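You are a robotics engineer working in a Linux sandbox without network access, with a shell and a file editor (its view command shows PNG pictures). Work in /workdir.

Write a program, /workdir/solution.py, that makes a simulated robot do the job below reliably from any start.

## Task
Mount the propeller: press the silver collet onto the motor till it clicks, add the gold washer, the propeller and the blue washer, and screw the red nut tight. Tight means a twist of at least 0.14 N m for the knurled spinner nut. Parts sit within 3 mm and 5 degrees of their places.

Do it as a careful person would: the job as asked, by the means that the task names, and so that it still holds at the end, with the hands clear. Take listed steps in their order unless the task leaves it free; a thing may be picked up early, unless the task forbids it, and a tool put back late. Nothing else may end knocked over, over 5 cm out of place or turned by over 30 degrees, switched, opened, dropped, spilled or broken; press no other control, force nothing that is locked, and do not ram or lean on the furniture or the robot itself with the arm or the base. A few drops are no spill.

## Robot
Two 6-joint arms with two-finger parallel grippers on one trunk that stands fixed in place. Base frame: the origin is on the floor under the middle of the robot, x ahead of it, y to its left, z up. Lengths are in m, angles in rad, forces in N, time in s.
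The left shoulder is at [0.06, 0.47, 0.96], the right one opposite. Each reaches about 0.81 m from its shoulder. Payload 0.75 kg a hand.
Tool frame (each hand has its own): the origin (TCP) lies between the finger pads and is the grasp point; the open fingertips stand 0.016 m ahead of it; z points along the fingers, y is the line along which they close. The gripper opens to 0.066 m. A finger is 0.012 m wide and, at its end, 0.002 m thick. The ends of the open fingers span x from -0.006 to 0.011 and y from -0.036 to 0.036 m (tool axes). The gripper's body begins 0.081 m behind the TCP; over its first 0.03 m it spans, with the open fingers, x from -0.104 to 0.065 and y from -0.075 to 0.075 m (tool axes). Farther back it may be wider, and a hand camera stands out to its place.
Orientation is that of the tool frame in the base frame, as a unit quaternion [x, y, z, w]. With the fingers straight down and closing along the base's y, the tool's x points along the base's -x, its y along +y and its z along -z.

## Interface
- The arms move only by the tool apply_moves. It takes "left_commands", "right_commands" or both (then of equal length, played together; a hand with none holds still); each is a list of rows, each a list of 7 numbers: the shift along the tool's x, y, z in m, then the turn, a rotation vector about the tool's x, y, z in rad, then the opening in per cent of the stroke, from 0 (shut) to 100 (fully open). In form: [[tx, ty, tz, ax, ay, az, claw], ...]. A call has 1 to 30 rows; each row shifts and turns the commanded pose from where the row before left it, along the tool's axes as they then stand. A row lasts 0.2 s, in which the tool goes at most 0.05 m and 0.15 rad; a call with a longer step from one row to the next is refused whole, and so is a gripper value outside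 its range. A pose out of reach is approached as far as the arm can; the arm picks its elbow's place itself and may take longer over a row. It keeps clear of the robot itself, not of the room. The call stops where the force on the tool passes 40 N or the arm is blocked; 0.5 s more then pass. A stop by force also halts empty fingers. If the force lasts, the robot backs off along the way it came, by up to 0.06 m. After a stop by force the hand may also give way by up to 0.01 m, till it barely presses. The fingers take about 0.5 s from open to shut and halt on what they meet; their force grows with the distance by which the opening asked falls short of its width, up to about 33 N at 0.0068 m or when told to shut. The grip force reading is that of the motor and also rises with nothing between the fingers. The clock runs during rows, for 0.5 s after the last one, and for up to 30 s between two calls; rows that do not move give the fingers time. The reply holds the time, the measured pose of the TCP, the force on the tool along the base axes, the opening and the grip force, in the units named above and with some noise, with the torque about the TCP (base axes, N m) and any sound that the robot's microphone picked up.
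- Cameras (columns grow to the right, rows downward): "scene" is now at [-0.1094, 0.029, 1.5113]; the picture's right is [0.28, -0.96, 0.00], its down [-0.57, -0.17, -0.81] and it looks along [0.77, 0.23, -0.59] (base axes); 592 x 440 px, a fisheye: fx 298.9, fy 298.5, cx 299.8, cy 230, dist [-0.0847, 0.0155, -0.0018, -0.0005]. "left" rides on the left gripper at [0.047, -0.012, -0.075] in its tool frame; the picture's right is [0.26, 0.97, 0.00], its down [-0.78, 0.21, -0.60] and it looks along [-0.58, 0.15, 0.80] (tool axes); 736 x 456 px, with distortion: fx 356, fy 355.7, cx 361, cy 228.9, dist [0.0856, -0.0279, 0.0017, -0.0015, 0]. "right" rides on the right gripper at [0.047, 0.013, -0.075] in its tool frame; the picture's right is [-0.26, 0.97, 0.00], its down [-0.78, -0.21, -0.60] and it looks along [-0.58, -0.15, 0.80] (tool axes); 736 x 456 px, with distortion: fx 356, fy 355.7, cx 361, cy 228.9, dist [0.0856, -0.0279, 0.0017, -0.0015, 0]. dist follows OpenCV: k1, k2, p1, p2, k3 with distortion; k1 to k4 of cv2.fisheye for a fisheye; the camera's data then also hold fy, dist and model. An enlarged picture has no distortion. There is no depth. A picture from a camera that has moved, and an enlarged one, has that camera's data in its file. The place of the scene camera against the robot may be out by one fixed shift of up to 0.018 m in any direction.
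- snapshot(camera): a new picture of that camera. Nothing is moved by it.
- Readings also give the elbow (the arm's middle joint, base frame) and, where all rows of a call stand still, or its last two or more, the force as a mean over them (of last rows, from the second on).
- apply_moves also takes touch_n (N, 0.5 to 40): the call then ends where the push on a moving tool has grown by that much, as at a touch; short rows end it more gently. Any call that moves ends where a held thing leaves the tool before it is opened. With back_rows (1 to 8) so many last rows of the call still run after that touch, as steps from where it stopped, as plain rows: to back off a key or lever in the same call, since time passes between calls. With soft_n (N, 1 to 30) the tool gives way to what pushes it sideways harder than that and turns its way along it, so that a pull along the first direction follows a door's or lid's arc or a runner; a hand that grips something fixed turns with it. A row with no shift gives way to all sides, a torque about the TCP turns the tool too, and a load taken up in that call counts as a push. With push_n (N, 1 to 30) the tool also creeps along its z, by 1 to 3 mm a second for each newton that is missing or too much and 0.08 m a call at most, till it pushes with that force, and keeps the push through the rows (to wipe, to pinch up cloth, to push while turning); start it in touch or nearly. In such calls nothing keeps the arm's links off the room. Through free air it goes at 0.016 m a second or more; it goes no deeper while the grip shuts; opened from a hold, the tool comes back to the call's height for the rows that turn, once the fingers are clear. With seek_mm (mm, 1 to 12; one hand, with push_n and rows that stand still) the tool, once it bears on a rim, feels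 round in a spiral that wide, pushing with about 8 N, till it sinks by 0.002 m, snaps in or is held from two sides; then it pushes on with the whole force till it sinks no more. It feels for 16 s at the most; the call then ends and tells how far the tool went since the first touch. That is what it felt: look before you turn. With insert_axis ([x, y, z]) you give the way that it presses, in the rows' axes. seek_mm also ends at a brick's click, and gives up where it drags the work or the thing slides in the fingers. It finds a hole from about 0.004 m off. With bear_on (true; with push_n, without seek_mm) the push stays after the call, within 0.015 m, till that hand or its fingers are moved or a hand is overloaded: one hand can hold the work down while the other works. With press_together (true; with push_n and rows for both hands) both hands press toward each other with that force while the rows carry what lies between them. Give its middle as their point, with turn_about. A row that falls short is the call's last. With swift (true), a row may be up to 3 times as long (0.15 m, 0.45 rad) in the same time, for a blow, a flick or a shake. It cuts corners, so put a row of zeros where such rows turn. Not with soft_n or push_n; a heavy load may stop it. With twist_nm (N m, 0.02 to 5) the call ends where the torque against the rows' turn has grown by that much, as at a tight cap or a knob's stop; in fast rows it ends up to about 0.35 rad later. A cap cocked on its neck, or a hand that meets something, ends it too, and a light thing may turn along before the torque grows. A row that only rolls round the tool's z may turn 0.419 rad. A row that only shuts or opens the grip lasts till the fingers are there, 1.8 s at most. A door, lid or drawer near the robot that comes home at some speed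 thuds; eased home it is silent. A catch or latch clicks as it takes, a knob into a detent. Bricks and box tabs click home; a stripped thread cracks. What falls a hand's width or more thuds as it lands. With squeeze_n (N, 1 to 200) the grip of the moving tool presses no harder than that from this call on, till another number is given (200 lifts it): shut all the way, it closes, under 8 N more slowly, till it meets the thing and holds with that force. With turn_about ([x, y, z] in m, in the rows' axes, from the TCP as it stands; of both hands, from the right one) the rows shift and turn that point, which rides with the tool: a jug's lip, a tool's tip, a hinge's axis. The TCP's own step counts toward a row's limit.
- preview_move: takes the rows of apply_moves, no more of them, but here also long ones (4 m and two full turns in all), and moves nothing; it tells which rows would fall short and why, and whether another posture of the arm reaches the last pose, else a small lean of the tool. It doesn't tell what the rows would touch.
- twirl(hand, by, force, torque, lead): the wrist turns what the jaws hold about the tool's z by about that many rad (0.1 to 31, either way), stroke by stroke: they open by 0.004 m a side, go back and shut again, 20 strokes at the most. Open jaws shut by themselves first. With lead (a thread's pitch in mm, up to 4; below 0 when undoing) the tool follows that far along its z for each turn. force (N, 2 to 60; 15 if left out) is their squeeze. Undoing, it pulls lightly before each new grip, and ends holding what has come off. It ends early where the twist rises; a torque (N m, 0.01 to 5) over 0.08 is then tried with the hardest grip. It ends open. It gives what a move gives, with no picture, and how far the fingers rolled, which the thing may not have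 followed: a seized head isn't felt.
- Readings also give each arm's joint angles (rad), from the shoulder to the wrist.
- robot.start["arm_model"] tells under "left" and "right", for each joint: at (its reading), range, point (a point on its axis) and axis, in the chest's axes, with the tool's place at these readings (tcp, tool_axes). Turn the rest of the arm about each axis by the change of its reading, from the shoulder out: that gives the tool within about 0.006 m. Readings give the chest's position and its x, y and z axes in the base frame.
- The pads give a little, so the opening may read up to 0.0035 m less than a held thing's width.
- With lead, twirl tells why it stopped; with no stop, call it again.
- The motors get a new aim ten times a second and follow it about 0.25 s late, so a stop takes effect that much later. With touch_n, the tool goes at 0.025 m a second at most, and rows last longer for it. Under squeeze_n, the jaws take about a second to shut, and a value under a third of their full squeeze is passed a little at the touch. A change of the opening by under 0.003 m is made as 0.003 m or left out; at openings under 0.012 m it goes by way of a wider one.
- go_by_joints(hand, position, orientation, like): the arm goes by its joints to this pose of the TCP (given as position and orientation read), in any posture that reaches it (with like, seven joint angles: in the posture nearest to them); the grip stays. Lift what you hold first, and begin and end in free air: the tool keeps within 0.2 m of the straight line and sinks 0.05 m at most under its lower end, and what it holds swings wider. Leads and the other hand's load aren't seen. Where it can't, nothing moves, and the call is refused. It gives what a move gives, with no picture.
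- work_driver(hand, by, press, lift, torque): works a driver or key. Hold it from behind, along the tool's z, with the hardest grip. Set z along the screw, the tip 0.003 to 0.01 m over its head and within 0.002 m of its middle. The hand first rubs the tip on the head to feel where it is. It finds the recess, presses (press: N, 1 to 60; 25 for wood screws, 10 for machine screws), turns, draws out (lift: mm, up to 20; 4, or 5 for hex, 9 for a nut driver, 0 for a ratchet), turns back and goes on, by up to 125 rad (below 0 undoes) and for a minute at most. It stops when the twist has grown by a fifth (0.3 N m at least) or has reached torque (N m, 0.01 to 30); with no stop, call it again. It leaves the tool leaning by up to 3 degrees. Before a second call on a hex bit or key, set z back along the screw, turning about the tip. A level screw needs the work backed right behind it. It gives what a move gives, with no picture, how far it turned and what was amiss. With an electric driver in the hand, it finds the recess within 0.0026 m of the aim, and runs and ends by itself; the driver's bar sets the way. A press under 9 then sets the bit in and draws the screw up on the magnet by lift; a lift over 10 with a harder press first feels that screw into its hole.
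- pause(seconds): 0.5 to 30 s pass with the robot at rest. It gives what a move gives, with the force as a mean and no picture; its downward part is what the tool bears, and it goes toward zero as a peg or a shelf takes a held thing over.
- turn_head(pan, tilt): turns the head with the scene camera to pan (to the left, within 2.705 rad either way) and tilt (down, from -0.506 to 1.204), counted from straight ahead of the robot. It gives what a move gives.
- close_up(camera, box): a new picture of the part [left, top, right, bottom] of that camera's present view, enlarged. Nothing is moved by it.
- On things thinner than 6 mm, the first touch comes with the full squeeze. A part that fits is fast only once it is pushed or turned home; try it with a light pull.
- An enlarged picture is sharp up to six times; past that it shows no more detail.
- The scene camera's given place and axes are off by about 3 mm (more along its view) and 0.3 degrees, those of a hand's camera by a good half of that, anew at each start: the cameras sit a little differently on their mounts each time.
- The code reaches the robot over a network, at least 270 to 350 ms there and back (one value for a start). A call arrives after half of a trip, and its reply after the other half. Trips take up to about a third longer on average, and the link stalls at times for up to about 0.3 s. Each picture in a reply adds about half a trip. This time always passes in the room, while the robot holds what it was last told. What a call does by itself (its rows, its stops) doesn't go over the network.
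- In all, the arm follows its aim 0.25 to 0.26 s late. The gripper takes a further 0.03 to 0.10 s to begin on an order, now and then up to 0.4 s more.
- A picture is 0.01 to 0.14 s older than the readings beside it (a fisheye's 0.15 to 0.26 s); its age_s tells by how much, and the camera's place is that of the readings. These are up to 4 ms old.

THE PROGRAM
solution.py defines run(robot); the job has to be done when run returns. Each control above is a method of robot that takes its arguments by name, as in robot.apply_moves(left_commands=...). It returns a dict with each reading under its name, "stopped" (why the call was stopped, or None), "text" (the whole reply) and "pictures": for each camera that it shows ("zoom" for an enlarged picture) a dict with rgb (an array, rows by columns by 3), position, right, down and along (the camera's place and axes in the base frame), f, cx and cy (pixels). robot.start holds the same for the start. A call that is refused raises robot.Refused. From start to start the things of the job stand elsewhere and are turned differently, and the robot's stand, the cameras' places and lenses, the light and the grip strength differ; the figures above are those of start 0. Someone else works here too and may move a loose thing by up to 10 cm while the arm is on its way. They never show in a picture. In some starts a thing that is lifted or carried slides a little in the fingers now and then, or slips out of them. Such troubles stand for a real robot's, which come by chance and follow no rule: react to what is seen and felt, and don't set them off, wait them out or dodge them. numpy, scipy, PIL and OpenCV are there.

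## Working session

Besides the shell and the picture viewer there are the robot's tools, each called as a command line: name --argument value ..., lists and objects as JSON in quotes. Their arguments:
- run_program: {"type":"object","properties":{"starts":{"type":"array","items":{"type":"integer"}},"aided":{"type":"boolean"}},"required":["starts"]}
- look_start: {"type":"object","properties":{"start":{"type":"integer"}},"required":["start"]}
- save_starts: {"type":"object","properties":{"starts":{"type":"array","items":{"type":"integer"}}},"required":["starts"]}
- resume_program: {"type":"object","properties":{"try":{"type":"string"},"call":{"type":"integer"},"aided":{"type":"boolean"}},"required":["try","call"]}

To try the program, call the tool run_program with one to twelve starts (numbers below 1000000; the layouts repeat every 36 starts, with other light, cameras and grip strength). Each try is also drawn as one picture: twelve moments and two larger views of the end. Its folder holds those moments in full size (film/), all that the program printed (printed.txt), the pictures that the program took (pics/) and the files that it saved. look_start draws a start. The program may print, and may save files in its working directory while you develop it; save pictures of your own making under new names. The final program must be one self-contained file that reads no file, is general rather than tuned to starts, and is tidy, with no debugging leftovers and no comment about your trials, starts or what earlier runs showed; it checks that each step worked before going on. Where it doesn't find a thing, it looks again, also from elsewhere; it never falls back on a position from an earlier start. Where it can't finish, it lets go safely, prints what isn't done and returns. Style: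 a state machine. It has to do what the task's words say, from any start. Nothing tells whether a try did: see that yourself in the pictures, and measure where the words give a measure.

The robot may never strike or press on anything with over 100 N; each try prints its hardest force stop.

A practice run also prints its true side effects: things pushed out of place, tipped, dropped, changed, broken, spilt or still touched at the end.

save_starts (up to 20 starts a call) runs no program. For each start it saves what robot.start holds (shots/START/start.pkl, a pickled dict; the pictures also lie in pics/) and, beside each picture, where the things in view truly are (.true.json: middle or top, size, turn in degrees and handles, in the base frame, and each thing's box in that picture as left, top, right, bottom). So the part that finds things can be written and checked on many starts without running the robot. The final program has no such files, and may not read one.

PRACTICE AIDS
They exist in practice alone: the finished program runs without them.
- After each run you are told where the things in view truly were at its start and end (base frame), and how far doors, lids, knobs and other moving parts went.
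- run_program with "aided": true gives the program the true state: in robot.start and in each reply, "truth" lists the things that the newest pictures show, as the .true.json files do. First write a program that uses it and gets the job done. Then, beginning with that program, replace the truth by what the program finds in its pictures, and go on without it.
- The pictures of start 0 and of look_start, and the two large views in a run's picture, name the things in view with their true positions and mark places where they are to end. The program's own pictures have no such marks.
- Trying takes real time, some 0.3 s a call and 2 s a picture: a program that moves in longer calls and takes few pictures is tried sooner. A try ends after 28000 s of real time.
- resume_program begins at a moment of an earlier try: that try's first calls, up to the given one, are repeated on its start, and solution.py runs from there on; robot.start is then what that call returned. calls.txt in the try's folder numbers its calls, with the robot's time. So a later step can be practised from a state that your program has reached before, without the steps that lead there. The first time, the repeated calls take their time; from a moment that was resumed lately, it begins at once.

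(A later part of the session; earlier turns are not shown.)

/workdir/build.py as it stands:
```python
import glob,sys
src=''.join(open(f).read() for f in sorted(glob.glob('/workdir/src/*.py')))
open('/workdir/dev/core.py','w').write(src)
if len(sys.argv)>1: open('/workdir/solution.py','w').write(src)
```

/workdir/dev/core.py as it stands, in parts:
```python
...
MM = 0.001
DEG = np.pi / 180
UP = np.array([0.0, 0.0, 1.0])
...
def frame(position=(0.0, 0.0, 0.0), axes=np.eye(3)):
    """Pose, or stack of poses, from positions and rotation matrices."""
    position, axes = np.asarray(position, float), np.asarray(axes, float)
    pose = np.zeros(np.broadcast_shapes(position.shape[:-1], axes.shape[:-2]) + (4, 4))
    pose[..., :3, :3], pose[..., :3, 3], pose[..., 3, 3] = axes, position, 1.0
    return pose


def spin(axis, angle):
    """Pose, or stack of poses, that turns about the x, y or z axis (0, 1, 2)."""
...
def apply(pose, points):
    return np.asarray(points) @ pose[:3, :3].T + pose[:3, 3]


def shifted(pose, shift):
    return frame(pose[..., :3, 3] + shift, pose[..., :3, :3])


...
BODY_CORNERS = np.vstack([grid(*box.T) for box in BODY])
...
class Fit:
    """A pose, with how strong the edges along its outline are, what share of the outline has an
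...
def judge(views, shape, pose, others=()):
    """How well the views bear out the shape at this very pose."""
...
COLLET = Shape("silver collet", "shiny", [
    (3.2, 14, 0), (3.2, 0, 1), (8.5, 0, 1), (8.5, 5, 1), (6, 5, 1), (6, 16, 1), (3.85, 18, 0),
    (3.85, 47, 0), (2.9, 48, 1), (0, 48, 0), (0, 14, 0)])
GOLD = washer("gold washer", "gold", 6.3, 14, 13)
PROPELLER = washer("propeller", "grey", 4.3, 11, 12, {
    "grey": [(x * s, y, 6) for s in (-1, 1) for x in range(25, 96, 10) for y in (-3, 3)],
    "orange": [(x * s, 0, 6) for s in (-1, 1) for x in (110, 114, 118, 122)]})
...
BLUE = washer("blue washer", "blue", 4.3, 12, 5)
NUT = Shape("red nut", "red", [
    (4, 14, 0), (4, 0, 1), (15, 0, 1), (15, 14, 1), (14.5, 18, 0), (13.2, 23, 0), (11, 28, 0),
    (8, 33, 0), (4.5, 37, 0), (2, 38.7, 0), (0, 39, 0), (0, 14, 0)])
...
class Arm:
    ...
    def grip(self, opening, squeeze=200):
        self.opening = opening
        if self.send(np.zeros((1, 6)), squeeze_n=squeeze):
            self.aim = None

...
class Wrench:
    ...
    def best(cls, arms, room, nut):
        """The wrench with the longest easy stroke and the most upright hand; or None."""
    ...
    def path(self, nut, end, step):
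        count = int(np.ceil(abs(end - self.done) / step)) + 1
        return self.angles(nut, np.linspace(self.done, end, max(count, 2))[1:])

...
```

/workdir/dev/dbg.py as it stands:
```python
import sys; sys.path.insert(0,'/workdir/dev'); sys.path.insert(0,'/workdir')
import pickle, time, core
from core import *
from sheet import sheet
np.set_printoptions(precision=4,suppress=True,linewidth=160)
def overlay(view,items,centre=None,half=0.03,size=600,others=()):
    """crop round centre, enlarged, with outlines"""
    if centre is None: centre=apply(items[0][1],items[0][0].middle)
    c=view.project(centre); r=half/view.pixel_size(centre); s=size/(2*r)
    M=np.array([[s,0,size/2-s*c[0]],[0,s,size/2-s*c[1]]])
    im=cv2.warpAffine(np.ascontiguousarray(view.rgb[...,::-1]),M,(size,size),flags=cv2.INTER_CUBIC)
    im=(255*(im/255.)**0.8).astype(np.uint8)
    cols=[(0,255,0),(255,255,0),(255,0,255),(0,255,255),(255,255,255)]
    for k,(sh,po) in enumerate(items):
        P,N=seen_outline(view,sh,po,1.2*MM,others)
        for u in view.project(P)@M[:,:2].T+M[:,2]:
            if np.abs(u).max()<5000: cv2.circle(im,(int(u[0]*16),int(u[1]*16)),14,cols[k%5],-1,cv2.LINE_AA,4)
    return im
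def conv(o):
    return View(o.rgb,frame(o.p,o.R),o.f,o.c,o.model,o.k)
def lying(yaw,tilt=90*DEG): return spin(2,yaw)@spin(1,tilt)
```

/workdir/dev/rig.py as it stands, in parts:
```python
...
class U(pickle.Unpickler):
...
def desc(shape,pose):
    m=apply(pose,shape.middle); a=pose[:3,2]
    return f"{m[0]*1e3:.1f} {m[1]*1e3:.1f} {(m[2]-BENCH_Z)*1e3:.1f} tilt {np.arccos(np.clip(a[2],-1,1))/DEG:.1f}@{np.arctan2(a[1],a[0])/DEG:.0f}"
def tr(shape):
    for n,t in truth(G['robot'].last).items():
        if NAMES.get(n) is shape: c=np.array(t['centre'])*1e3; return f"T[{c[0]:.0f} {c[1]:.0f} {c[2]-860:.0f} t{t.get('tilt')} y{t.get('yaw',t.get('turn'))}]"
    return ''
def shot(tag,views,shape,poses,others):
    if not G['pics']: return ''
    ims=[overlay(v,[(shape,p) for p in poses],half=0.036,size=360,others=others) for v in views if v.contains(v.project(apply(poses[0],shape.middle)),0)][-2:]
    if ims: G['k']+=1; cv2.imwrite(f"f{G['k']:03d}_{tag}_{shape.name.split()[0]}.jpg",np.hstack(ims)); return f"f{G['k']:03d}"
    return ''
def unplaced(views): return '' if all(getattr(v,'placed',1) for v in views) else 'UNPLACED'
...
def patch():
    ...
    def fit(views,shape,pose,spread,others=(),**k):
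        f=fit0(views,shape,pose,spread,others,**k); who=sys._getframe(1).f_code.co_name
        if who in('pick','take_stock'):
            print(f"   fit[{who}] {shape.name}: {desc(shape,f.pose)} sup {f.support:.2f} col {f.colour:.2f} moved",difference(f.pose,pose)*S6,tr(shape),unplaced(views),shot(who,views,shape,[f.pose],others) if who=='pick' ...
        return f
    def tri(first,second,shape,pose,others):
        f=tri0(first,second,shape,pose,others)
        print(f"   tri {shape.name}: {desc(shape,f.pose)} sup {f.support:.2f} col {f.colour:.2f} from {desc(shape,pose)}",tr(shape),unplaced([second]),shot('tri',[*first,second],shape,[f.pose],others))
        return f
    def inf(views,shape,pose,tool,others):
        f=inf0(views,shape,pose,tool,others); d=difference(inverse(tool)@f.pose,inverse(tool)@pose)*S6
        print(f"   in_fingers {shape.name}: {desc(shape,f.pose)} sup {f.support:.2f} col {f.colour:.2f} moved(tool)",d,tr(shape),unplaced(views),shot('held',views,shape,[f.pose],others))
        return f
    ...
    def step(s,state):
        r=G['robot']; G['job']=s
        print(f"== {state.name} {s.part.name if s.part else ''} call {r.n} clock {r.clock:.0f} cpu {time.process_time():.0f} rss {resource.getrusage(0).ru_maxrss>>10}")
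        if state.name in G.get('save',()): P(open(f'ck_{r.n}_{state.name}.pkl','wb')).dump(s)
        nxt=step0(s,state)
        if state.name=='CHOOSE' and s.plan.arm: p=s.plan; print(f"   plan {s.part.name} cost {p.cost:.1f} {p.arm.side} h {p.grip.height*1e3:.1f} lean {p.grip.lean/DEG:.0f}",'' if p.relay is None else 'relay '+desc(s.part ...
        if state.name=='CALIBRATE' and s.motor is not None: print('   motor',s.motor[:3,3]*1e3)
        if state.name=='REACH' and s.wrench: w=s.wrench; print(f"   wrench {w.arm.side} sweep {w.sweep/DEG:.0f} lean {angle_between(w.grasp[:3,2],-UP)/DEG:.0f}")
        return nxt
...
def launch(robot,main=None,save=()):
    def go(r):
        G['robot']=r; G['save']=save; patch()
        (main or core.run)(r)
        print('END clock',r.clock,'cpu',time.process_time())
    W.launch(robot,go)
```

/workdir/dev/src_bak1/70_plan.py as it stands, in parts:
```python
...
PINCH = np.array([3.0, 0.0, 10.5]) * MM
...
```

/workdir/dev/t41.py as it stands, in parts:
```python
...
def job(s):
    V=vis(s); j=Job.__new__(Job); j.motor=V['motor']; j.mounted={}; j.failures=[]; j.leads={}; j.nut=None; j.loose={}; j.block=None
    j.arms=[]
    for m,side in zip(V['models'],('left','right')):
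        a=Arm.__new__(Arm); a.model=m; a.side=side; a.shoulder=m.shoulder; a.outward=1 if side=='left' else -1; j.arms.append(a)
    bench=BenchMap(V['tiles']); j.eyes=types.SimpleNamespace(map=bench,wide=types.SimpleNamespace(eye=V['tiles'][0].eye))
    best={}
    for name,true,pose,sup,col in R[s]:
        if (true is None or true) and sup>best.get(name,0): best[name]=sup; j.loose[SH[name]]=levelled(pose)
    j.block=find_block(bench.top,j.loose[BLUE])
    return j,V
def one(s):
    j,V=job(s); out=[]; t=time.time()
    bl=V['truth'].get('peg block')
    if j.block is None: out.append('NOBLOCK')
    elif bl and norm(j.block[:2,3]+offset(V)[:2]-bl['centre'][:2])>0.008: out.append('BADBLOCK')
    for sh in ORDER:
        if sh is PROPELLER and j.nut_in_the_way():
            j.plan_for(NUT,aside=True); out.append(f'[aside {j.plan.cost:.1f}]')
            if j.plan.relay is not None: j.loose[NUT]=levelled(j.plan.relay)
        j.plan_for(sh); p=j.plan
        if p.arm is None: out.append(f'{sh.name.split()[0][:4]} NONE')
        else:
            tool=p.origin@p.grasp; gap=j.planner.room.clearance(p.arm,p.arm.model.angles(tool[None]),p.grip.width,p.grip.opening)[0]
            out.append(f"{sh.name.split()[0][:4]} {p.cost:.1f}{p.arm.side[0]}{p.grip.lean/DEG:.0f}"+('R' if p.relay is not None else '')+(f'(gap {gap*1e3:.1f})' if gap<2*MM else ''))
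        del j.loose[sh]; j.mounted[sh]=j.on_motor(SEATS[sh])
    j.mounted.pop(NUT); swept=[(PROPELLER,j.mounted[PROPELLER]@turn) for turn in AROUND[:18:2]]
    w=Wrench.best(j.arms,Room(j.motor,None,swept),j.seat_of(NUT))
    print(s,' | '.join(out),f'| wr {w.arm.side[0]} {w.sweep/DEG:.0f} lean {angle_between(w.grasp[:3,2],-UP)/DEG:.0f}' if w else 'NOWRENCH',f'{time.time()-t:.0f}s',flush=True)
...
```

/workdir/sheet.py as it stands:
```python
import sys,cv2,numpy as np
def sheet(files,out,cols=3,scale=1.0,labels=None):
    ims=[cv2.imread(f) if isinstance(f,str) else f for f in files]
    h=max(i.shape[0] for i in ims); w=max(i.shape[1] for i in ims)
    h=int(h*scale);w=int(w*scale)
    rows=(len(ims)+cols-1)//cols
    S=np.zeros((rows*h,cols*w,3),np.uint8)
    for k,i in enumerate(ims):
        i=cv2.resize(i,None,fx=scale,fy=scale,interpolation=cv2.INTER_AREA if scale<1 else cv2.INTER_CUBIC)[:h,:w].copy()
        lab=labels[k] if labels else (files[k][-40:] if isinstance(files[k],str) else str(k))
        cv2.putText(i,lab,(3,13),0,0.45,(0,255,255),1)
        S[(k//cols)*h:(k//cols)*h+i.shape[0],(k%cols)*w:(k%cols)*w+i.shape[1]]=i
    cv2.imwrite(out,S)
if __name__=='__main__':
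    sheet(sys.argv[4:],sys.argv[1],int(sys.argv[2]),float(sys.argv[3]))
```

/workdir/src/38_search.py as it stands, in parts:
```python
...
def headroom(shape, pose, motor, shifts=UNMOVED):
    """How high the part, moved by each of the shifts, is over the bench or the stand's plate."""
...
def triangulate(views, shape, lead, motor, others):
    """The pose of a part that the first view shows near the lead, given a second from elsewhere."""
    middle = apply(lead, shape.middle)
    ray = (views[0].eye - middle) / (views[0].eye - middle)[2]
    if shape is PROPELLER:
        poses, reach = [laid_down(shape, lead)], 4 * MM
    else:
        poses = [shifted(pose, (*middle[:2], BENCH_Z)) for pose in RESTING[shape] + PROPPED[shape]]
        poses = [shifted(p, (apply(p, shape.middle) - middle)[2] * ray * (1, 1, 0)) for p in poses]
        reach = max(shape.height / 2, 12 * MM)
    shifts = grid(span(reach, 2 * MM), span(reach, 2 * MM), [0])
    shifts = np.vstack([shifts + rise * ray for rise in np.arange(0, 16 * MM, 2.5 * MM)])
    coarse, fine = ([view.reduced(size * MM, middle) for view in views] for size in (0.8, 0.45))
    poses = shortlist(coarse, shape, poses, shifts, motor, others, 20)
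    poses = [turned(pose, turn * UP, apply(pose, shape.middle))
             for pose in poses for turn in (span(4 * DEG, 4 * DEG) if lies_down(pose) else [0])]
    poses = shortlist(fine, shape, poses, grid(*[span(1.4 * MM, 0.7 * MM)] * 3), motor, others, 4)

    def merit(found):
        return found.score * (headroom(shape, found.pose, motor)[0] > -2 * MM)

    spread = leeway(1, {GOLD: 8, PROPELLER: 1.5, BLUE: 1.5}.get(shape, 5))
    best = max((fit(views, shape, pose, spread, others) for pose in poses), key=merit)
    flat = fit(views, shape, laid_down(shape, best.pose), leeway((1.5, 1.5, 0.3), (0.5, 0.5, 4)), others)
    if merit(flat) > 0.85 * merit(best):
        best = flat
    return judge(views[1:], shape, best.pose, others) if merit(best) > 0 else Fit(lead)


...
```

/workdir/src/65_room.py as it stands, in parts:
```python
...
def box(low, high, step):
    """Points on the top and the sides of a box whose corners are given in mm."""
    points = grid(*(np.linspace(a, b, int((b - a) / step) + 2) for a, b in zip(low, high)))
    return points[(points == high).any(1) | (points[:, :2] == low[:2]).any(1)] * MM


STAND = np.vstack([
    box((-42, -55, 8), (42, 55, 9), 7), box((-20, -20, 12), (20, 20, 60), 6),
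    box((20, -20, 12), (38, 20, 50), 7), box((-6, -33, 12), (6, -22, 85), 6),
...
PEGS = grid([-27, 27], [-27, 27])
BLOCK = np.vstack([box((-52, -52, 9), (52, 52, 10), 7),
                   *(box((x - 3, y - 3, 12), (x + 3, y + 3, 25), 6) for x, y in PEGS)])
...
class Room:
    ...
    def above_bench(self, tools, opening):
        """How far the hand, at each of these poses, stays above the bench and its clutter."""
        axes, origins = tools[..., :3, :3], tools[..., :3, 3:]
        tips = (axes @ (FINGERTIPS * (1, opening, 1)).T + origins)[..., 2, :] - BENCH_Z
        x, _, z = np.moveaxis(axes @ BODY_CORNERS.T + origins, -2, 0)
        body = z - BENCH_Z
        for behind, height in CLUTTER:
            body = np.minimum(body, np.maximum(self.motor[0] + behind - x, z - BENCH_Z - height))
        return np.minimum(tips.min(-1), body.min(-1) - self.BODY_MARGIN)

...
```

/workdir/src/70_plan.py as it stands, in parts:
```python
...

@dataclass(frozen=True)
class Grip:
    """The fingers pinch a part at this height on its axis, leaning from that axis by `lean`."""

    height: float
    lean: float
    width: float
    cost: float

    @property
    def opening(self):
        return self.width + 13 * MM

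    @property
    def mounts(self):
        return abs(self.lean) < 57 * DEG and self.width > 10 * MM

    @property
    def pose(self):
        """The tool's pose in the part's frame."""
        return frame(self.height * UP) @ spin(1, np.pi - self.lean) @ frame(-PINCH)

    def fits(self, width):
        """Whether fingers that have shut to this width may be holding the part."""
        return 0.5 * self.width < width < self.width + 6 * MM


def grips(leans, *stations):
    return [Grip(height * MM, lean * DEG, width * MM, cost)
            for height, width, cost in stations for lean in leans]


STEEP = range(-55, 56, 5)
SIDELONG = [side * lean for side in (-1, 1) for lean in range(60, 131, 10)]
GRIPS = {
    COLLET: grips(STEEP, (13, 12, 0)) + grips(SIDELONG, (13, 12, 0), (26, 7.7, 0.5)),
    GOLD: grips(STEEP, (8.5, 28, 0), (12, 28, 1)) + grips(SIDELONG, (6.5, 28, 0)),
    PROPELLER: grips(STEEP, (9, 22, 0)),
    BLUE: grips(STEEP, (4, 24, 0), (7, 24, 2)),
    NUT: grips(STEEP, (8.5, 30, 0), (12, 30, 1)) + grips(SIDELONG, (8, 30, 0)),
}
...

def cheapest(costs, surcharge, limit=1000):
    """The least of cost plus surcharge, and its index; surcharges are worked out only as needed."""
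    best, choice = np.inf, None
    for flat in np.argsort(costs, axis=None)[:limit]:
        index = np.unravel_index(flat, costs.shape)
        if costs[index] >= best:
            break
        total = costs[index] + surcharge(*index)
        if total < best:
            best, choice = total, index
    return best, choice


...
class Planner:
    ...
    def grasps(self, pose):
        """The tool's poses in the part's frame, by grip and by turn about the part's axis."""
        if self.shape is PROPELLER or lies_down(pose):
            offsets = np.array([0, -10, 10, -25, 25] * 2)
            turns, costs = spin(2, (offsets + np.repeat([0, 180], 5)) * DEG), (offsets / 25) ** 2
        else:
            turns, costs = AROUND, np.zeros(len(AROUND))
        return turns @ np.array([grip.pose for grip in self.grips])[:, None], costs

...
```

```bash
cd /workdir/dev; cat > t42.py <<'E'
from t41 import *
from sheet import sheet
ims=[];lab=[]
for s in (5,7,10,21,23,34):
    j,V=job(s); p=j.loose[COLLET]; c=apply(p,COLLET.middle); top=j.eyes.map.top
    print(s,desc(COLLET,p),'motor',j.motor[:2,3]*1e3,'rel',(c-j.motor[:3,3])*1e3)
    ims.append(overlay(top,[(COLLET,p)],centre=c,half=.12,size=480)); lab.append(str(s))
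sheet(ims,'/workdir/v/a.png',3,1.0,lab)
E
python3 t42.py
```

```text
5 331.4 -206.4 4.9 tilt 95.8@-14 motor [404.3  55.4] rel [ -72.8 -261.8    4.9]
7 427.6 219.4 9.4 tilt 102.9@18 motor [456.  156.9] rel [-28.4  62.5   9.4]
10 442.6 212.1 14.0 tilt 95.7@-12 motor [450.7 259.1] rel [ -8.1 -47.   14. ]
21 395.2 -0.8 6.0 tilt 96.5@74 motor [456.5 -51.2] rel [-61.3  50.4   6. ]
23 401.9 -15.4 14.2 tilt 102.0@-87 motor [458.2 150.7] rel [ -56.3 -166.1   14.2]
34 326.7 -51.7 14.0 tilt 96.5@-122 motor [406.    8.3] rel [-79.3 -60.   14. ]
```

View /workdir/v/a.png

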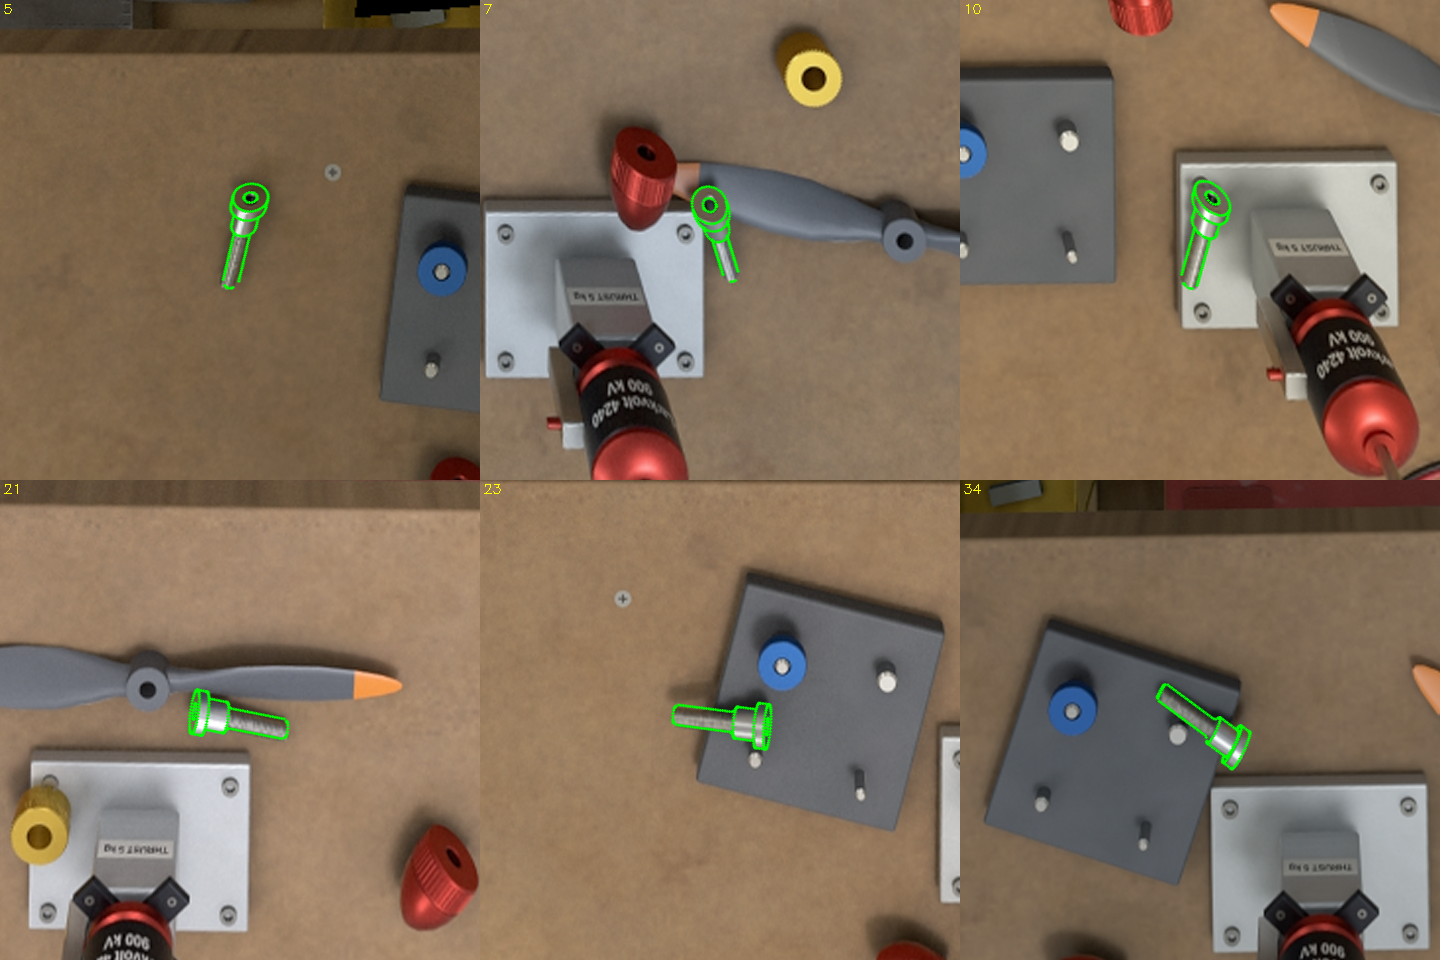

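```bash
cd /workdir; python3 - <<'E'
p='src/70_plan.py'; s=open(p).read()
a=s.index('@dataclass(frozen=True)'); b=s.index('@dataclass\nclass Plan')
s=s[:a]+'''@dataclass(frozen=True)
class Grip:
    """The fingers pinch a part at this height on its axis, leaning from that axis by `lean`.
    A shallow grip keeps them back from their usual depth."""

    height: float
    lean: float
    width: float
    cost: float
    shallow: float = 0.0

    @property
    def opening(self):
        return self.width + 12 * MM

    @property
    def mounts(self):
        return abs(self.lean) < 57 * DEG

    @property
    def pose(self):
        """The tool's pose in the part's frame."""
        return frame(self.height * UP) @ spin(1, np.pi - self.lean) @ frame(-PINCH - self.shallow * UP)

    def fits(self, width):
        """Whether fingers that have shut to this width may be holding the part."""
        return 0.5 * self.width < width < self.width + 6 * MM


def grips(leans, *stations):
    """Grips at each of the leans (degrees), for stations of height, width (mm), cost and shallow."""
    return [Grip(height * MM, lean * DEG, width * MM, cost, sum(shallow) * MM)
            for height, width, cost, *shallow in stations for lean in leans]


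STEEP = range(-55, 56, 5)
SIDELONG = [side * lean for side in (-1, 1) for lean in range(60, 141, 10)]
GRIPS = {
    COLLET: grips(STEEP, (13, 12, 0), (13, 12, 2, 2), (26, 7.7, 3, 1.5)) + grips(
        SIDELONG, (13, 12, 0), (13, 12, 1.5, 2), (2.5, 17, 1.5), (26, 7.7, 1, 1.5), (37, 7.7, 2, 2.2)),
    GOLD: grips(STEEP, (8.5, 28, 0), (12, 28, 1)) + grips(SIDELONG, (6.5, 28, 0)),
    PROPELLER: grips(STEEP, (9, 22, 0)),
    BLUE: grips(STEEP, (4, 24, 0), (7, 24, 2)),
    NUT: grips(STEEP, (8.5, 30, 0), (12, 30, 1)) + grips(SIDELONG, (8, 30, 0)),
}


'''+s[b:]
s=s.replace("offsets = np.array([0, -10, 10, -25, 25] * 2)","offsets = np.array([0, -10, 10, -22, 22, -35, 35] * 2)").replace("np.repeat([0, 180], 5)","np.repeat([0, 180], 7)")
s=s.replace("def cheapest(costs, surcharge, limit=1000):","def cheapest(costs, surcharge, limit=2000):")
open(p,'w').write(s)
p='src/65_room.py'; s=open(p).read()
s=s.replace("box((-42, -55, 8), (42, 55, 9), 7)","box((-42, -55, 6), (42, 55, 7), 6)").replace("box((-52, -52, 9), (52, 52, 10), 7)","box((-52, -52, 8), (52, 52, 9), 6)")
s=s.replace('''        """How far the hand, at each of these poses, stays above the bench and its clutter."""''','''        """How far the hand, at each of these poses, stays above the bench and its clutter.
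        The fingertips need less room than the body, as they may brush the bench."""''')
s=s.replace("        x, _, z = np.moveaxis(axes @ BODY_CORNERS","        tips = np.minimum(3 * tips, tips + 3 * MM)\n        x, _, z = np.moveaxis(axes @ BODY_CORNERS")
open(p,'w').write(s)
p='src/38_search.py'; s=open(p).read()
s=s.replace("    return judge(views[1:], shape, best.pose, others) if merit(best) > 0 else Fit(lead)","""    found = judge(views[1:], shape, best.pose, others) if merit(best) > 0 else Fit(lead)
    found.pose = shifted(found.pose, max(-headroom(shape, found.pose, motor)[0], 0) * UP)
    return found""")
open(p,'w').write(s)
E
sed -n '/^def box/,/^STAND/p' src/65_room.py; python3 build.py; cd dev; sed -i 's/j.loose\[SH\[name\]\]=levelled(pose)/j.loose[SH[name]]=levelled(shifted(pose,max(-headroom(SH[name],pose,j.motor)[0],0)*UP))/; s/{p.grip.lean\/DEG:.0f}"+/{p.grip.lean\/DEG:.0f}"+(f"h{p.grip.height*1e3:.0f}s{p.grip.shallow*1e3:.0f}" if sh is COLLET else "")+/' t41.py; time python3 t41.py | sort -n | cut -d'|' -f1,5-
```

```text
def box(low, high, step):
    """Points on the top and the sides of a box whose corners are given in mm."""
    points = grid(*(np.linspace(a, b, int((b - a) / step) + 2) for a, b in zip(low, high)))
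    return points[(points == high).any(1) | (points[:, :2] == low[:2]).any(1)] * MM


STAND = np.vstack([
0 silv 0.8l-50h13s0 | red 0.9r-55 | wr l 125 lean 40 1s
1 silv 2.1r-100h13s0R | red 5.3r55 | wr l 135 lean 30 3s
2 silv 4.3r-45h13s2(gap 1.6) | red 0.7r-55 | wr l 125 lean 30 1s
3 silv 0.9l-50h13s0 | blue 0.0l-35 | red 0.2l-35 | wr l 320 lean 0 2s
4 silv 1.3l-55h13s0 | blue 0.0l-35 | red 0.3l5 | wr l 320 lean 0 2s
5 silv 0.7r-45h13s0 | red 0.2r110R | wr l 160 lean 20 2s
6 silv 4.9l55h13s2 | red 0.7r110R | wr l 150 lean 20 2s
7 silv 6.9l90h26s2R(gap 1.0) | blue 0.0l-35 | red 0.4l-35 | wr l 315 lean 0 6s
8 silv 1.0r-50h13s0 | red 1.1r-100R | wr l 145 lean 20 3s
9 silv 2.9l-55h13s0(gap 1.1) | red 0.1r-50 | wr l 125 lean 30 1s
10 silv 6.6l-140h2s0R | red 0.1l-35 | wr l 320 lean 0 5s
11 silv 4.8r-55h13s2(gap 1.2) | blue 0.0r-35 | red 0.1r-50 | wr r 125 lean 30 2s
12 silv 1.1r-55h13s0 | red 5.2r55 | wr l 130 lean 30 1s
13 silv 1.2l-55h13s0 | blue 0.0l-35 | red 0.4l-35 | wr l 320 lean 0 2s
14 silv 1.5r-100h13s0R | blue 0.0r-35 | red 0.2r-45 | wr r 315 lean 0 5s
15 silv 4.5l55h13s2 | blue 0.0l-35 | red 0.0l-40 | wr l 325 lean 10 2s
16 silv 0.6l-45h13s0 | red 0.8r-55 | wr r 320 lean 0 2s
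17 silv 0.6r-45h13s0 | blue 0.0r-40 | red 0.2r-55 | wr l 150 lean 20 3s
18 silv 4.6r-55h13s2 | red 0.4r-50 | wr r 125 lean 30 1s
19 silv 2.4l-55h13s0(gap 1.5) | red 0.7l-55 | wr l 170 lean 20 1s
20 silv 1.0r-50h13s0 | red 0.9r-55 | wr l 315 lean 0 1s
21 silv 4.7l-55h13s2(gap 1.1) | red 0.3l110R | wr r 125 lean 30 2s
22 silv 4.3r110h13s0R | red 0.4l-35 | wr l 320 lean 0 3s
23 silv 5.5r-55h13s2(gap 1.0) | red 0.8r-40R | wr l 320 lean 0 2s
24 silv 1.0l-50h13s0 | red 1.1r-55 | wr l 120 lean 30 1s
25 silv 1.6r90h13s0R | blue 0.0r-35 | red 0.2r-50 | wr l 170 lean 20 5s
26 silv 1.5r-100h13s0R | blue 0.0r-35 | red 0.4r-55 | wr l 125 lean 30 5s
27 silv 1.3l-100h13s0R | red 0.6l-80R | wr l 125 lean 30 5s
28 silv 1.4r-45h13s0 | blue 0.0r-35 | red 0.1r-50 | wr l 130 lean 30 3s
29 silv 2.4r100h13s0R | red 0.1r110R | wr l 125 lean 30 6s
30 silv 3.7l80h26s2R | red 0.2r110R | wr l 320 lean 0 6s
31 silv 1.2r-55h13s0 | red 3.3r-50 | wr l 320 lean 0 1s
32 silv 1.5l-100h13s0R | red 0.6l100R | wr l 100 lean 50 5s
33 silv 1.6l90h13s0R | red 0.5r-55 | wr l 125 lean 30 4s
34 silv 4.5r-100h13s0R(gap 0.6) | red 0.2r-55 | wr l 125 lean 30 5s
35 silv 1.1l-50h13s0 | blue 0.0l-35 | red 0.1l-35 | wr l 320 lean 0 2s
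real	1m43.923s
user	3m14.302s
sys	0m9.436s
```

```bash
cd /workdir; python3 - <<'E'
p='dev/rig.py'; s=open(p).read()
a=s.index('    def tri(first'); b=s.index('    def inf(views')
s=s[:a]+'''    def tri(views,shape,pose,motor,others):
        f=tri0(views,shape,pose,motor,others)
        print(f"   tri {shape.name}: {desc(shape,f.pose)} sc {f.score:.2f}",tr(shape),unplaced(views),shot('tri',views,shape,[f.pose],others))
        return f
'''+s[b:]
s=s.replace("sup {f.support:.2f} col {f.colour:.2f}","sup {f.support:.2f} cov {f.coverage:.2f} col {f.colour:.2f}")
s=s.replace("lean {p.grip.lean/DEG:.0f}\",","lean {p.grip.lean/DEG:.0f} sh {p.grip.shallow*1e3:.1f}\",")
open(p,'w').write(s)
E
cat > solution.py <<'E'
import sys; sys.path.insert(0,'/workdir/dev')
import rig
def run(robot):
    rig.launch(robot, save=('CHOOSE','SEAT','REACH','TIGHTEN'))
E
python3 build.py; df -h /workdir | tail -1; du -sh runs
```

```text
/dev/vda        252G  4.8G   77G   6% /
2.9G	runs
```

run_program --starts '[144,145,147,151,152,154]' --aided true

```text
start 144: the program ran to its end; ended at 910 s after 336 calls; force stops 0; side effects: none; picture: runs/019_start144/film.png
truly, at the start (base frame, m): drive washer middle [0.502, 0.175, 0.867], turned 157.0 degrees; propeller middle [0.403, 0.21, 0.866], turned -94.0 degrees; prop washer middle [0.416, -0.101, 0.881], turned -70.0 degrees; collet middle [0.454, 0.23, 0.866], turned 167.0 degrees; knurled spinner nut middle [0.458, -0.183, 0.875], turned -91.0 degrees; peg block middle [0.432, -0.067, 0.872], turned -70.0 degrees
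truly, at the end (base frame, m): drive washer middle [0.505, 0.055, 0.974], turned 175.0 degrees; propeller middle [0.505, 0.055, 0.987], turned 108.0 degrees; prop washer middle [0.505, 0.055, 0.995], turned -121.0 degrees; collet middle [0.505, 0.055, 0.986], turned 69.0 degrees; knurled spinner nut middle [0.505, 0.055, 1.017], turned -93.0 degrees
truly, parts that move: multimeter dial turns from -50 (shut) to 50 (open) degrees: -50 at the start, -50 to -50 on the way, -50 at the end

start 145: the program ran to its end; ended at 1338 s after 507 calls; force stops 0; side effects: none; picture: runs/019_start145/film.png
truly, at the start (base frame, m): drive washer middle [0.416, 0.204, 0.869], turned 25.0 degrees; propeller middle [0.433, 0.305, 0.867], turned 71.0 degrees; prop washer middle [0.418, -0.031, 0.881], turned -107.0 degrees; collet middle [0.491, -0.128, 0.866], turned -92.0 degrees; knurled spinner nut middle [0.372, -0.036, 0.875], turned -50.0 degrees; peg block middle [0.452, -0.012, 0.872], turned -107.0 degrees
truly, at the end (base frame, m): drive washer middle [0.505, 0.105, 0.974], turned -26.0 degrees; propeller middle [0.505, 0.105, 0.987], turned 115.0 degrees; prop washer middle [0.506, 0.105, 0.995], turned -176.0 degrees; collet middle [0.505, 0.105, 0.986], turned 3.0 degrees; knurled spinner nut middle [0.504, -0.153, 0.874], turned 121.0 degrees
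truly, parts that move: multimeter dial turns from -50 (shut) to 50 (open) degrees: -50 at the start, -50 to -50 on the way, -50 at the end

start 147: the program ran to its end; ended at 1070 s after 379 calls; force stops 0; side effects: none; picture: runs/019_start147/film.png
truly, at the start (base frame, m): drive washer middle [0.358, 0.158, 0.867], turned 143.0 degrees; propeller middle [0.319, 0.333, 0.866], turned -104.0 degrees; prop washer middle [0.344, 0.016, 0.881], turned -90.0 degrees; collet middle [0.392, 0.375, 0.866], turned -174.0 degrees; knurled spinner nut middle [0.415, 0.097, 0.885], turned 51.0 degrees; peg block middle [0.371, 0.043, 0.872], turned -90.0 degrees
truly, at the end (base frame, m): drive washer middle [0.455, 0.155, 0.974], turned 1.0 degrees; propeller middle [0.455, 0.155, 0.987], turned -2.0 degrees; prop washer middle [0.455, 0.155, 0.995], turned -133.0 degrees; knurled spinner nut middle [0.455, 0.155, 1.017], turned 173.0 degrees
truly, parts that move: multimeter dial turns from -50 (shut) to 50 (open) degrees: -50 at the start, -50 to -50 on the way, -50 at the end; master switch turns from -12 (shut) to 12 (open) degrees: -12 at the start, -12 to -12 on the way, -12 at the end

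start 151: the program ran to its end; ended at 1146 s after 419 calls; force stops 2, the hardest at 49 N; side effects: none; picture: runs/019_start151/film.png
truly, at the start (base frame, m): drive washer middle [0.342, 0.263, 0.867], turned -16.0 degrees; propeller middle [0.424, 0.309, 0.866], turned -102.0 degrees; prop washer middle [0.401, 0.011, 0.881], turned -115.0 degrees; knurled spinner nut middle [0.396, 0.175, 0.874], turned 68.0 degrees
truly, at the end (base frame, m): drive washer middle [0.455, 0.155, 0.974], turned 26.0 degrees; propeller middle [0.455, 0.155, 0.987], turned -62.0 degrees; prop washer middle [0.456, 0.155, 0.995], turned 174.0 degrees; knurled spinner nut middle [0.455, 0.155, 1.017], turned 34.0 degrees
truly, parts that move: multimeter dial turns from -50 (shut) to 50 (open) degrees: -50 at the start, -50 to -50 on the way, -50 at the end; master switch turns from -12 (shut) to 12 (open) degrees: -12 at the start, -12 to -12 on the way, -12 at the end

start 152: the program ran to its end; ended at 1569 s after 554 calls; force stops 0; side effects: none; picture: runs/019_start152/film.png
truly, at the start (base frame, m): drive washer middle [0.368, -0.26, 0.867], turned 72.0 degrees; propeller middle [0.349, 0.184, 0.866], turned -131.0 degrees; prop washer middle [0.293, -0.162, 0.881], turned -90.0 degrees; collet middle [0.398, -0.137, 0.866], turned -85.0 degrees; knurled spinner nut middle [0.245, -0.047, 0.875], turned 154.0 degrees; peg block middle [0.32, -0.135, 0.872], turned -90.0 degrees; flight battery middle [0.516, -0.388, 0.876], turned -90.0 degrees; battery plug middle [0.516, -0.424, 0.894], turned -90.0 degrees; flight battery middle [0.54, -0.05, 0.876], turned -86.0 degrees; spare wing rib middle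 [0.5, 0.255, 0.862], turned -87.0 degrees; long black supply lead middle [0.554, -0.38, 0.863]; long red supply lead middle [0.556, -0.385, 0.863]
truly, at the end (base frame, m): drive washer middle [0.355, 0.005, 0.974], turned 83.0 degrees; propeller middle [0.355, 0.006, 0.987], turned 152.0 degrees; prop washer middle [0.355, 0.006, 0.995], turned -136.0 degrees; knurled spinner nut middle [0.355, 0.005, 1.017], turned -138.0 degrees; black battery lead middle [0.548, -0.534, 0.871]; red battery lead middle [0.551, -0.527, 0.871]; flight controller middle [0.563, -0.538, 0.869], turned 46.0 degrees; flight battery middle [0.516, -0.388, 0.876], turned -90.0 degrees; black heat-shrink middle [0.603, -0.599, 0.904], turned -90.0 degrees; blue tape wrap middle [0.569, -0.639, 0.863], turned -166.0 degrees; red supply lead middle [0.596, -0.635, 0.88]; black supply lead middle [0.599, -0.638, 0.88]; blue flap signal wire middle [0.616, -0.617, 0.89]; white aileron signal wire middle [0.615, -0.614, 0.887]; blue aileron signal wire middle [0.616, -0.62, 0.889]; white flap signal wire middle [0.617, -0.618, 0.887]
truly, parts that move: multimeter dial turns from -50 (shut) to 50 (open) degrees: -50 at the start, -50 to -50 on the way, -50 at the end; voltage knob turns from -150 (shut) to 150 (open) degrees: -150 at the start, -150 to -150 on the way, -150 at the end; master switch turns from -12 (shut) to 12 (open) degrees: -12 at the start, -12 to -12 on the way, -12 at the end

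start 154: the program ran to its end; ended at 901 s after 312 calls; force stops 0; side effects: none; picture: runs/019_start154/film.png
truly, at the start (base frame, m): drive washer middle [0.506, -0.02, 0.867], turned 52.0 degrees; propeller middle [0.393, 0.361, 0.866], turned -117.0 degrees; prop washer middle [0.393, 0.088, 0.881], turned -90.0 degrees; knurled spinner nut middle [0.312, 0.176, 0.875], turned -170.0 degrees; peg block middle [0.42, 0.115, 0.872], turned -90.0 degrees; transmitter switch middle [0.629, -0.645, 0.905], turned to -12.0 degrees (shut -12.0, open 12.0)
truly, at the end (base frame, m): drive washer middle [0.455, 0.255, 0.974], turned -12.0 degrees; propeller middle [0.455, 0.255, 0.987], turned -58.0 degrees; prop washer middle [0.454, 0.255, 0.995], turned -88.0 degrees; knurled spinner nut middle [0.455, 0.255, 1.017], turned 124.0 degrees; spare wing rib middle [0.6, 0.505, 0.862], turned -87.0 degrees; transmitter switch middle [0.629, -0.645, 0.905], turned to -12.0 degrees (shut -12.0, open 12.0)
truly, parts that move: transmitter switch turns from -12 (shut) to 12 (open) degrees: -12 at the start, -12 to -12 on the way, -12 at the end; multimeter dial turns from -50 (shut) to 50 (open) degrees: -50 at the start, -50 to -50 on the way, -50 at the end
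```

```bash
cd /workdir; for s in 144 145 147 151 152 154; do echo "$s: $(grep '^== ' runs/019_start$s/out.txt | awk '{printf "%s ", substr($2,1,4)}')"; done; grep -h "STOP\|REFUSED\|interrupted" runs/019_*/out.txt | sed 's/\[[0-9]*\]//' | cut -c1-250 | sort | uniq -c | sort -rn | head -20
```

```text
144: CALI INSP CHOO PICK ALIG SEAT PRES RELE CHEC SURV INSP CHOO PICK ALIG SEAT RELE CHEC SURV INSP CHOO PICK ALIG SEAT RELE CHEC SURV INSP CHOO PICK ALIG SEAT RELE CHEC SURV INSP CHOO PICK ALIG SEAT ENGA RELE CHEC REAC SCRE SCRE SCRE TIGH RECO CHEC REAC SCRE TIGH CHEC 
145: CALI INSP CHOO PICK SET_ RECO CHEC SURV INSP CHOO PICK RECO CHEC SURV INSP CHOO PICK ALIG SEAT PRES RELE CHEC SURV INSP CHOO PICK ALIG SEAT RELE CHEC SURV INSP CHOO PICK ALIG SEAT RELE CHEC SURV INSP CHOO PICK ALIG SEAT RELE CHEC SURV INSP CHOO PICK ALIG SEAT ENGA ALIG SET_ SURV INSP CHOO SURV INSP CHOO PICK SET_ SURV INSP CHOO SURV INSP CHOO SURV INSP CHOO SURV INSP CHOO SURV INSP CHOO SURV INSP CHOO SURV INSP CHOO SURV INSP CHOO SURV INSP CHOO SURV INSP CHOO SURV INSP CHOO SURV INSP CHOO GIVE 
147: CALI INSP CHOO PICK ALIG SEAT PRES RELE CHEC SURV INSP CHOO PICK ALIG SEAT RELE CHEC SURV INSP CHOO PICK SET_ SURV INSP CHOO PICK ALIG SEAT RELE CHEC SURV INSP CHOO PICK ALIG SEAT RELE CHEC SURV INSP CHOO PICK ALIG SEAT ENGA ALIG SEAT ENGA ALIG SEAT ENGA RELE CHEC REAC SCRE SCRE SCRE SCRE TIGH SCRE TIGH CHEC 
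151: CALI INSP CHOO PICK SET_ SURV INSP CHOO PICK ALIG SEAT PRES RELE CHEC SURV INSP CHOO PICK ALIG SEAT RELE CHEC SURV INSP CHOO PICK SET_ SURV INSP CHOO PICK ALIG SEAT RELE CHEC SURV INSP CHOO PICK ALIG SEAT RELE CHEC SURV INSP CHOO PICK ALIG SEAT ENGA ALIG SEAT ENGA ALIG SEAT ENGA RELE CHEC REAC SCRE SCRE SCRE SCRE SCRE TIGH RECO CHEC REAC SCRE TIGH RECO CHEC REAC SCRE TIGH CHEC 
152: CALI INSP CHOO PICK ALIG SEAT PRES RELE CHEC SURV INSP CHOO PICK ALIG SEAT RELE CHEC SURV INSP CHOO PICK ALIG ALIG SEAT RELE CHEC SURV INSP CHOO PICK ALIG SEAT RELE CHEC SURV INSP CHOO PICK SURV INSP CHEC SURV INSP SWEE INSP SWEE INSP CHOO PICK SET_ SURV INSP CHOO PICK RECO CHEC SURV INSP CHOO PICK RECO CHEC SURV INSP CHOO PICK ALIG SEAT ENGA RELE CHEC REAC SCRE SCRE SCRE SCRE TIGH SCRE TIGH CHEC 
154: CALI INSP CHOO PICK SET_ SURV INSP CHOO PICK ALIG SEAT PRES RELE CHEC SURV INSP CHOO PICK ALIG SEAT RELE CHEC SURV INSP CHOO PICK ALIG SEAT RELE CHEC SURV INSP CHOO PICK ALIG SEAT RELE CHEC SURV INSP CHOO PICK ALIG SEAT ENGA RELE CHEC REAC SCRE SCRE SCRE SCRE TIGH CHEC 
     16     STOP stopped in row 2 (left hand): it sank and bears again, or is held from two sides; the commanded pose is now the measured one
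      4     STOP stopped in row 2 (right hand): it sank and bears again, or is held from two sides; the commanded pose is now the measured one
      3 TIGHTEN was interrupted: row 2 steps farther than a row can; nothing moved
      3 REFUSED apply_moves row 2 steps farther than a row can; nothing moved
      3     STOP stopped in row 6 (left hand): the torque grew by the amount asked; the commanded pose is now the measured one
      3     STOP stopped in row 4 (left hand): the torque grew by the amount asked; the commanded pose is now the measured one
      2 PICK was interrupted: stopped in row 9 (right hand): the held thing left the tool; the commanded pose is now the measured one
      2     STOP stopped in row 9 (right hand): the held thing left the tool; the commanded pose is now the measured one
      2     STOP stopped in row 30 (left hand): the held thing left the tool; the commanded pose is now the measured one
      2     STOP stopped in row 11 (left hand): the torque grew by the amount asked; the commanded pose is now the measured one
      1 SET_DOWN was interrupted: stopped in row 23 (right hand): the held thing left the tool; the commanded pose is now the measured one
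      1 PICK was interrupted: stopped in row 7 (right hand): the held thing left the tool; the commanded pose is now the measured one
      1     STOP stopped in row 9 (left hand): the held thing left the tool; the commanded pose is now the measured one
      1     STOP stopped in row 8 (left hand): the held thing left the tool; the commanded pose is now the measured one
      1     STOP stopped in row 7 (right hand): the held thing left the tool; the commanded pose is now the measured one
      1     STOP stopped in row 7 (left hand): the torque grew by the amount asked; the commanded pose is now the measured one
      1     STOP stopped in row 5 (left hand): the torque grew by the amount asked; the commanded pose is now the measured one
      1     STOP stopped in row 23 (right hand): the held thing left the tool; the commanded pose is now the measured one
      1     STOP stopped in row 23 (left hand): the held thing left the tool; the commanded pose is now the measured one
      1     STOP stopped in row 22 (left hand): the torque grew by the amount asked; the commanded pose is now the measured one
```

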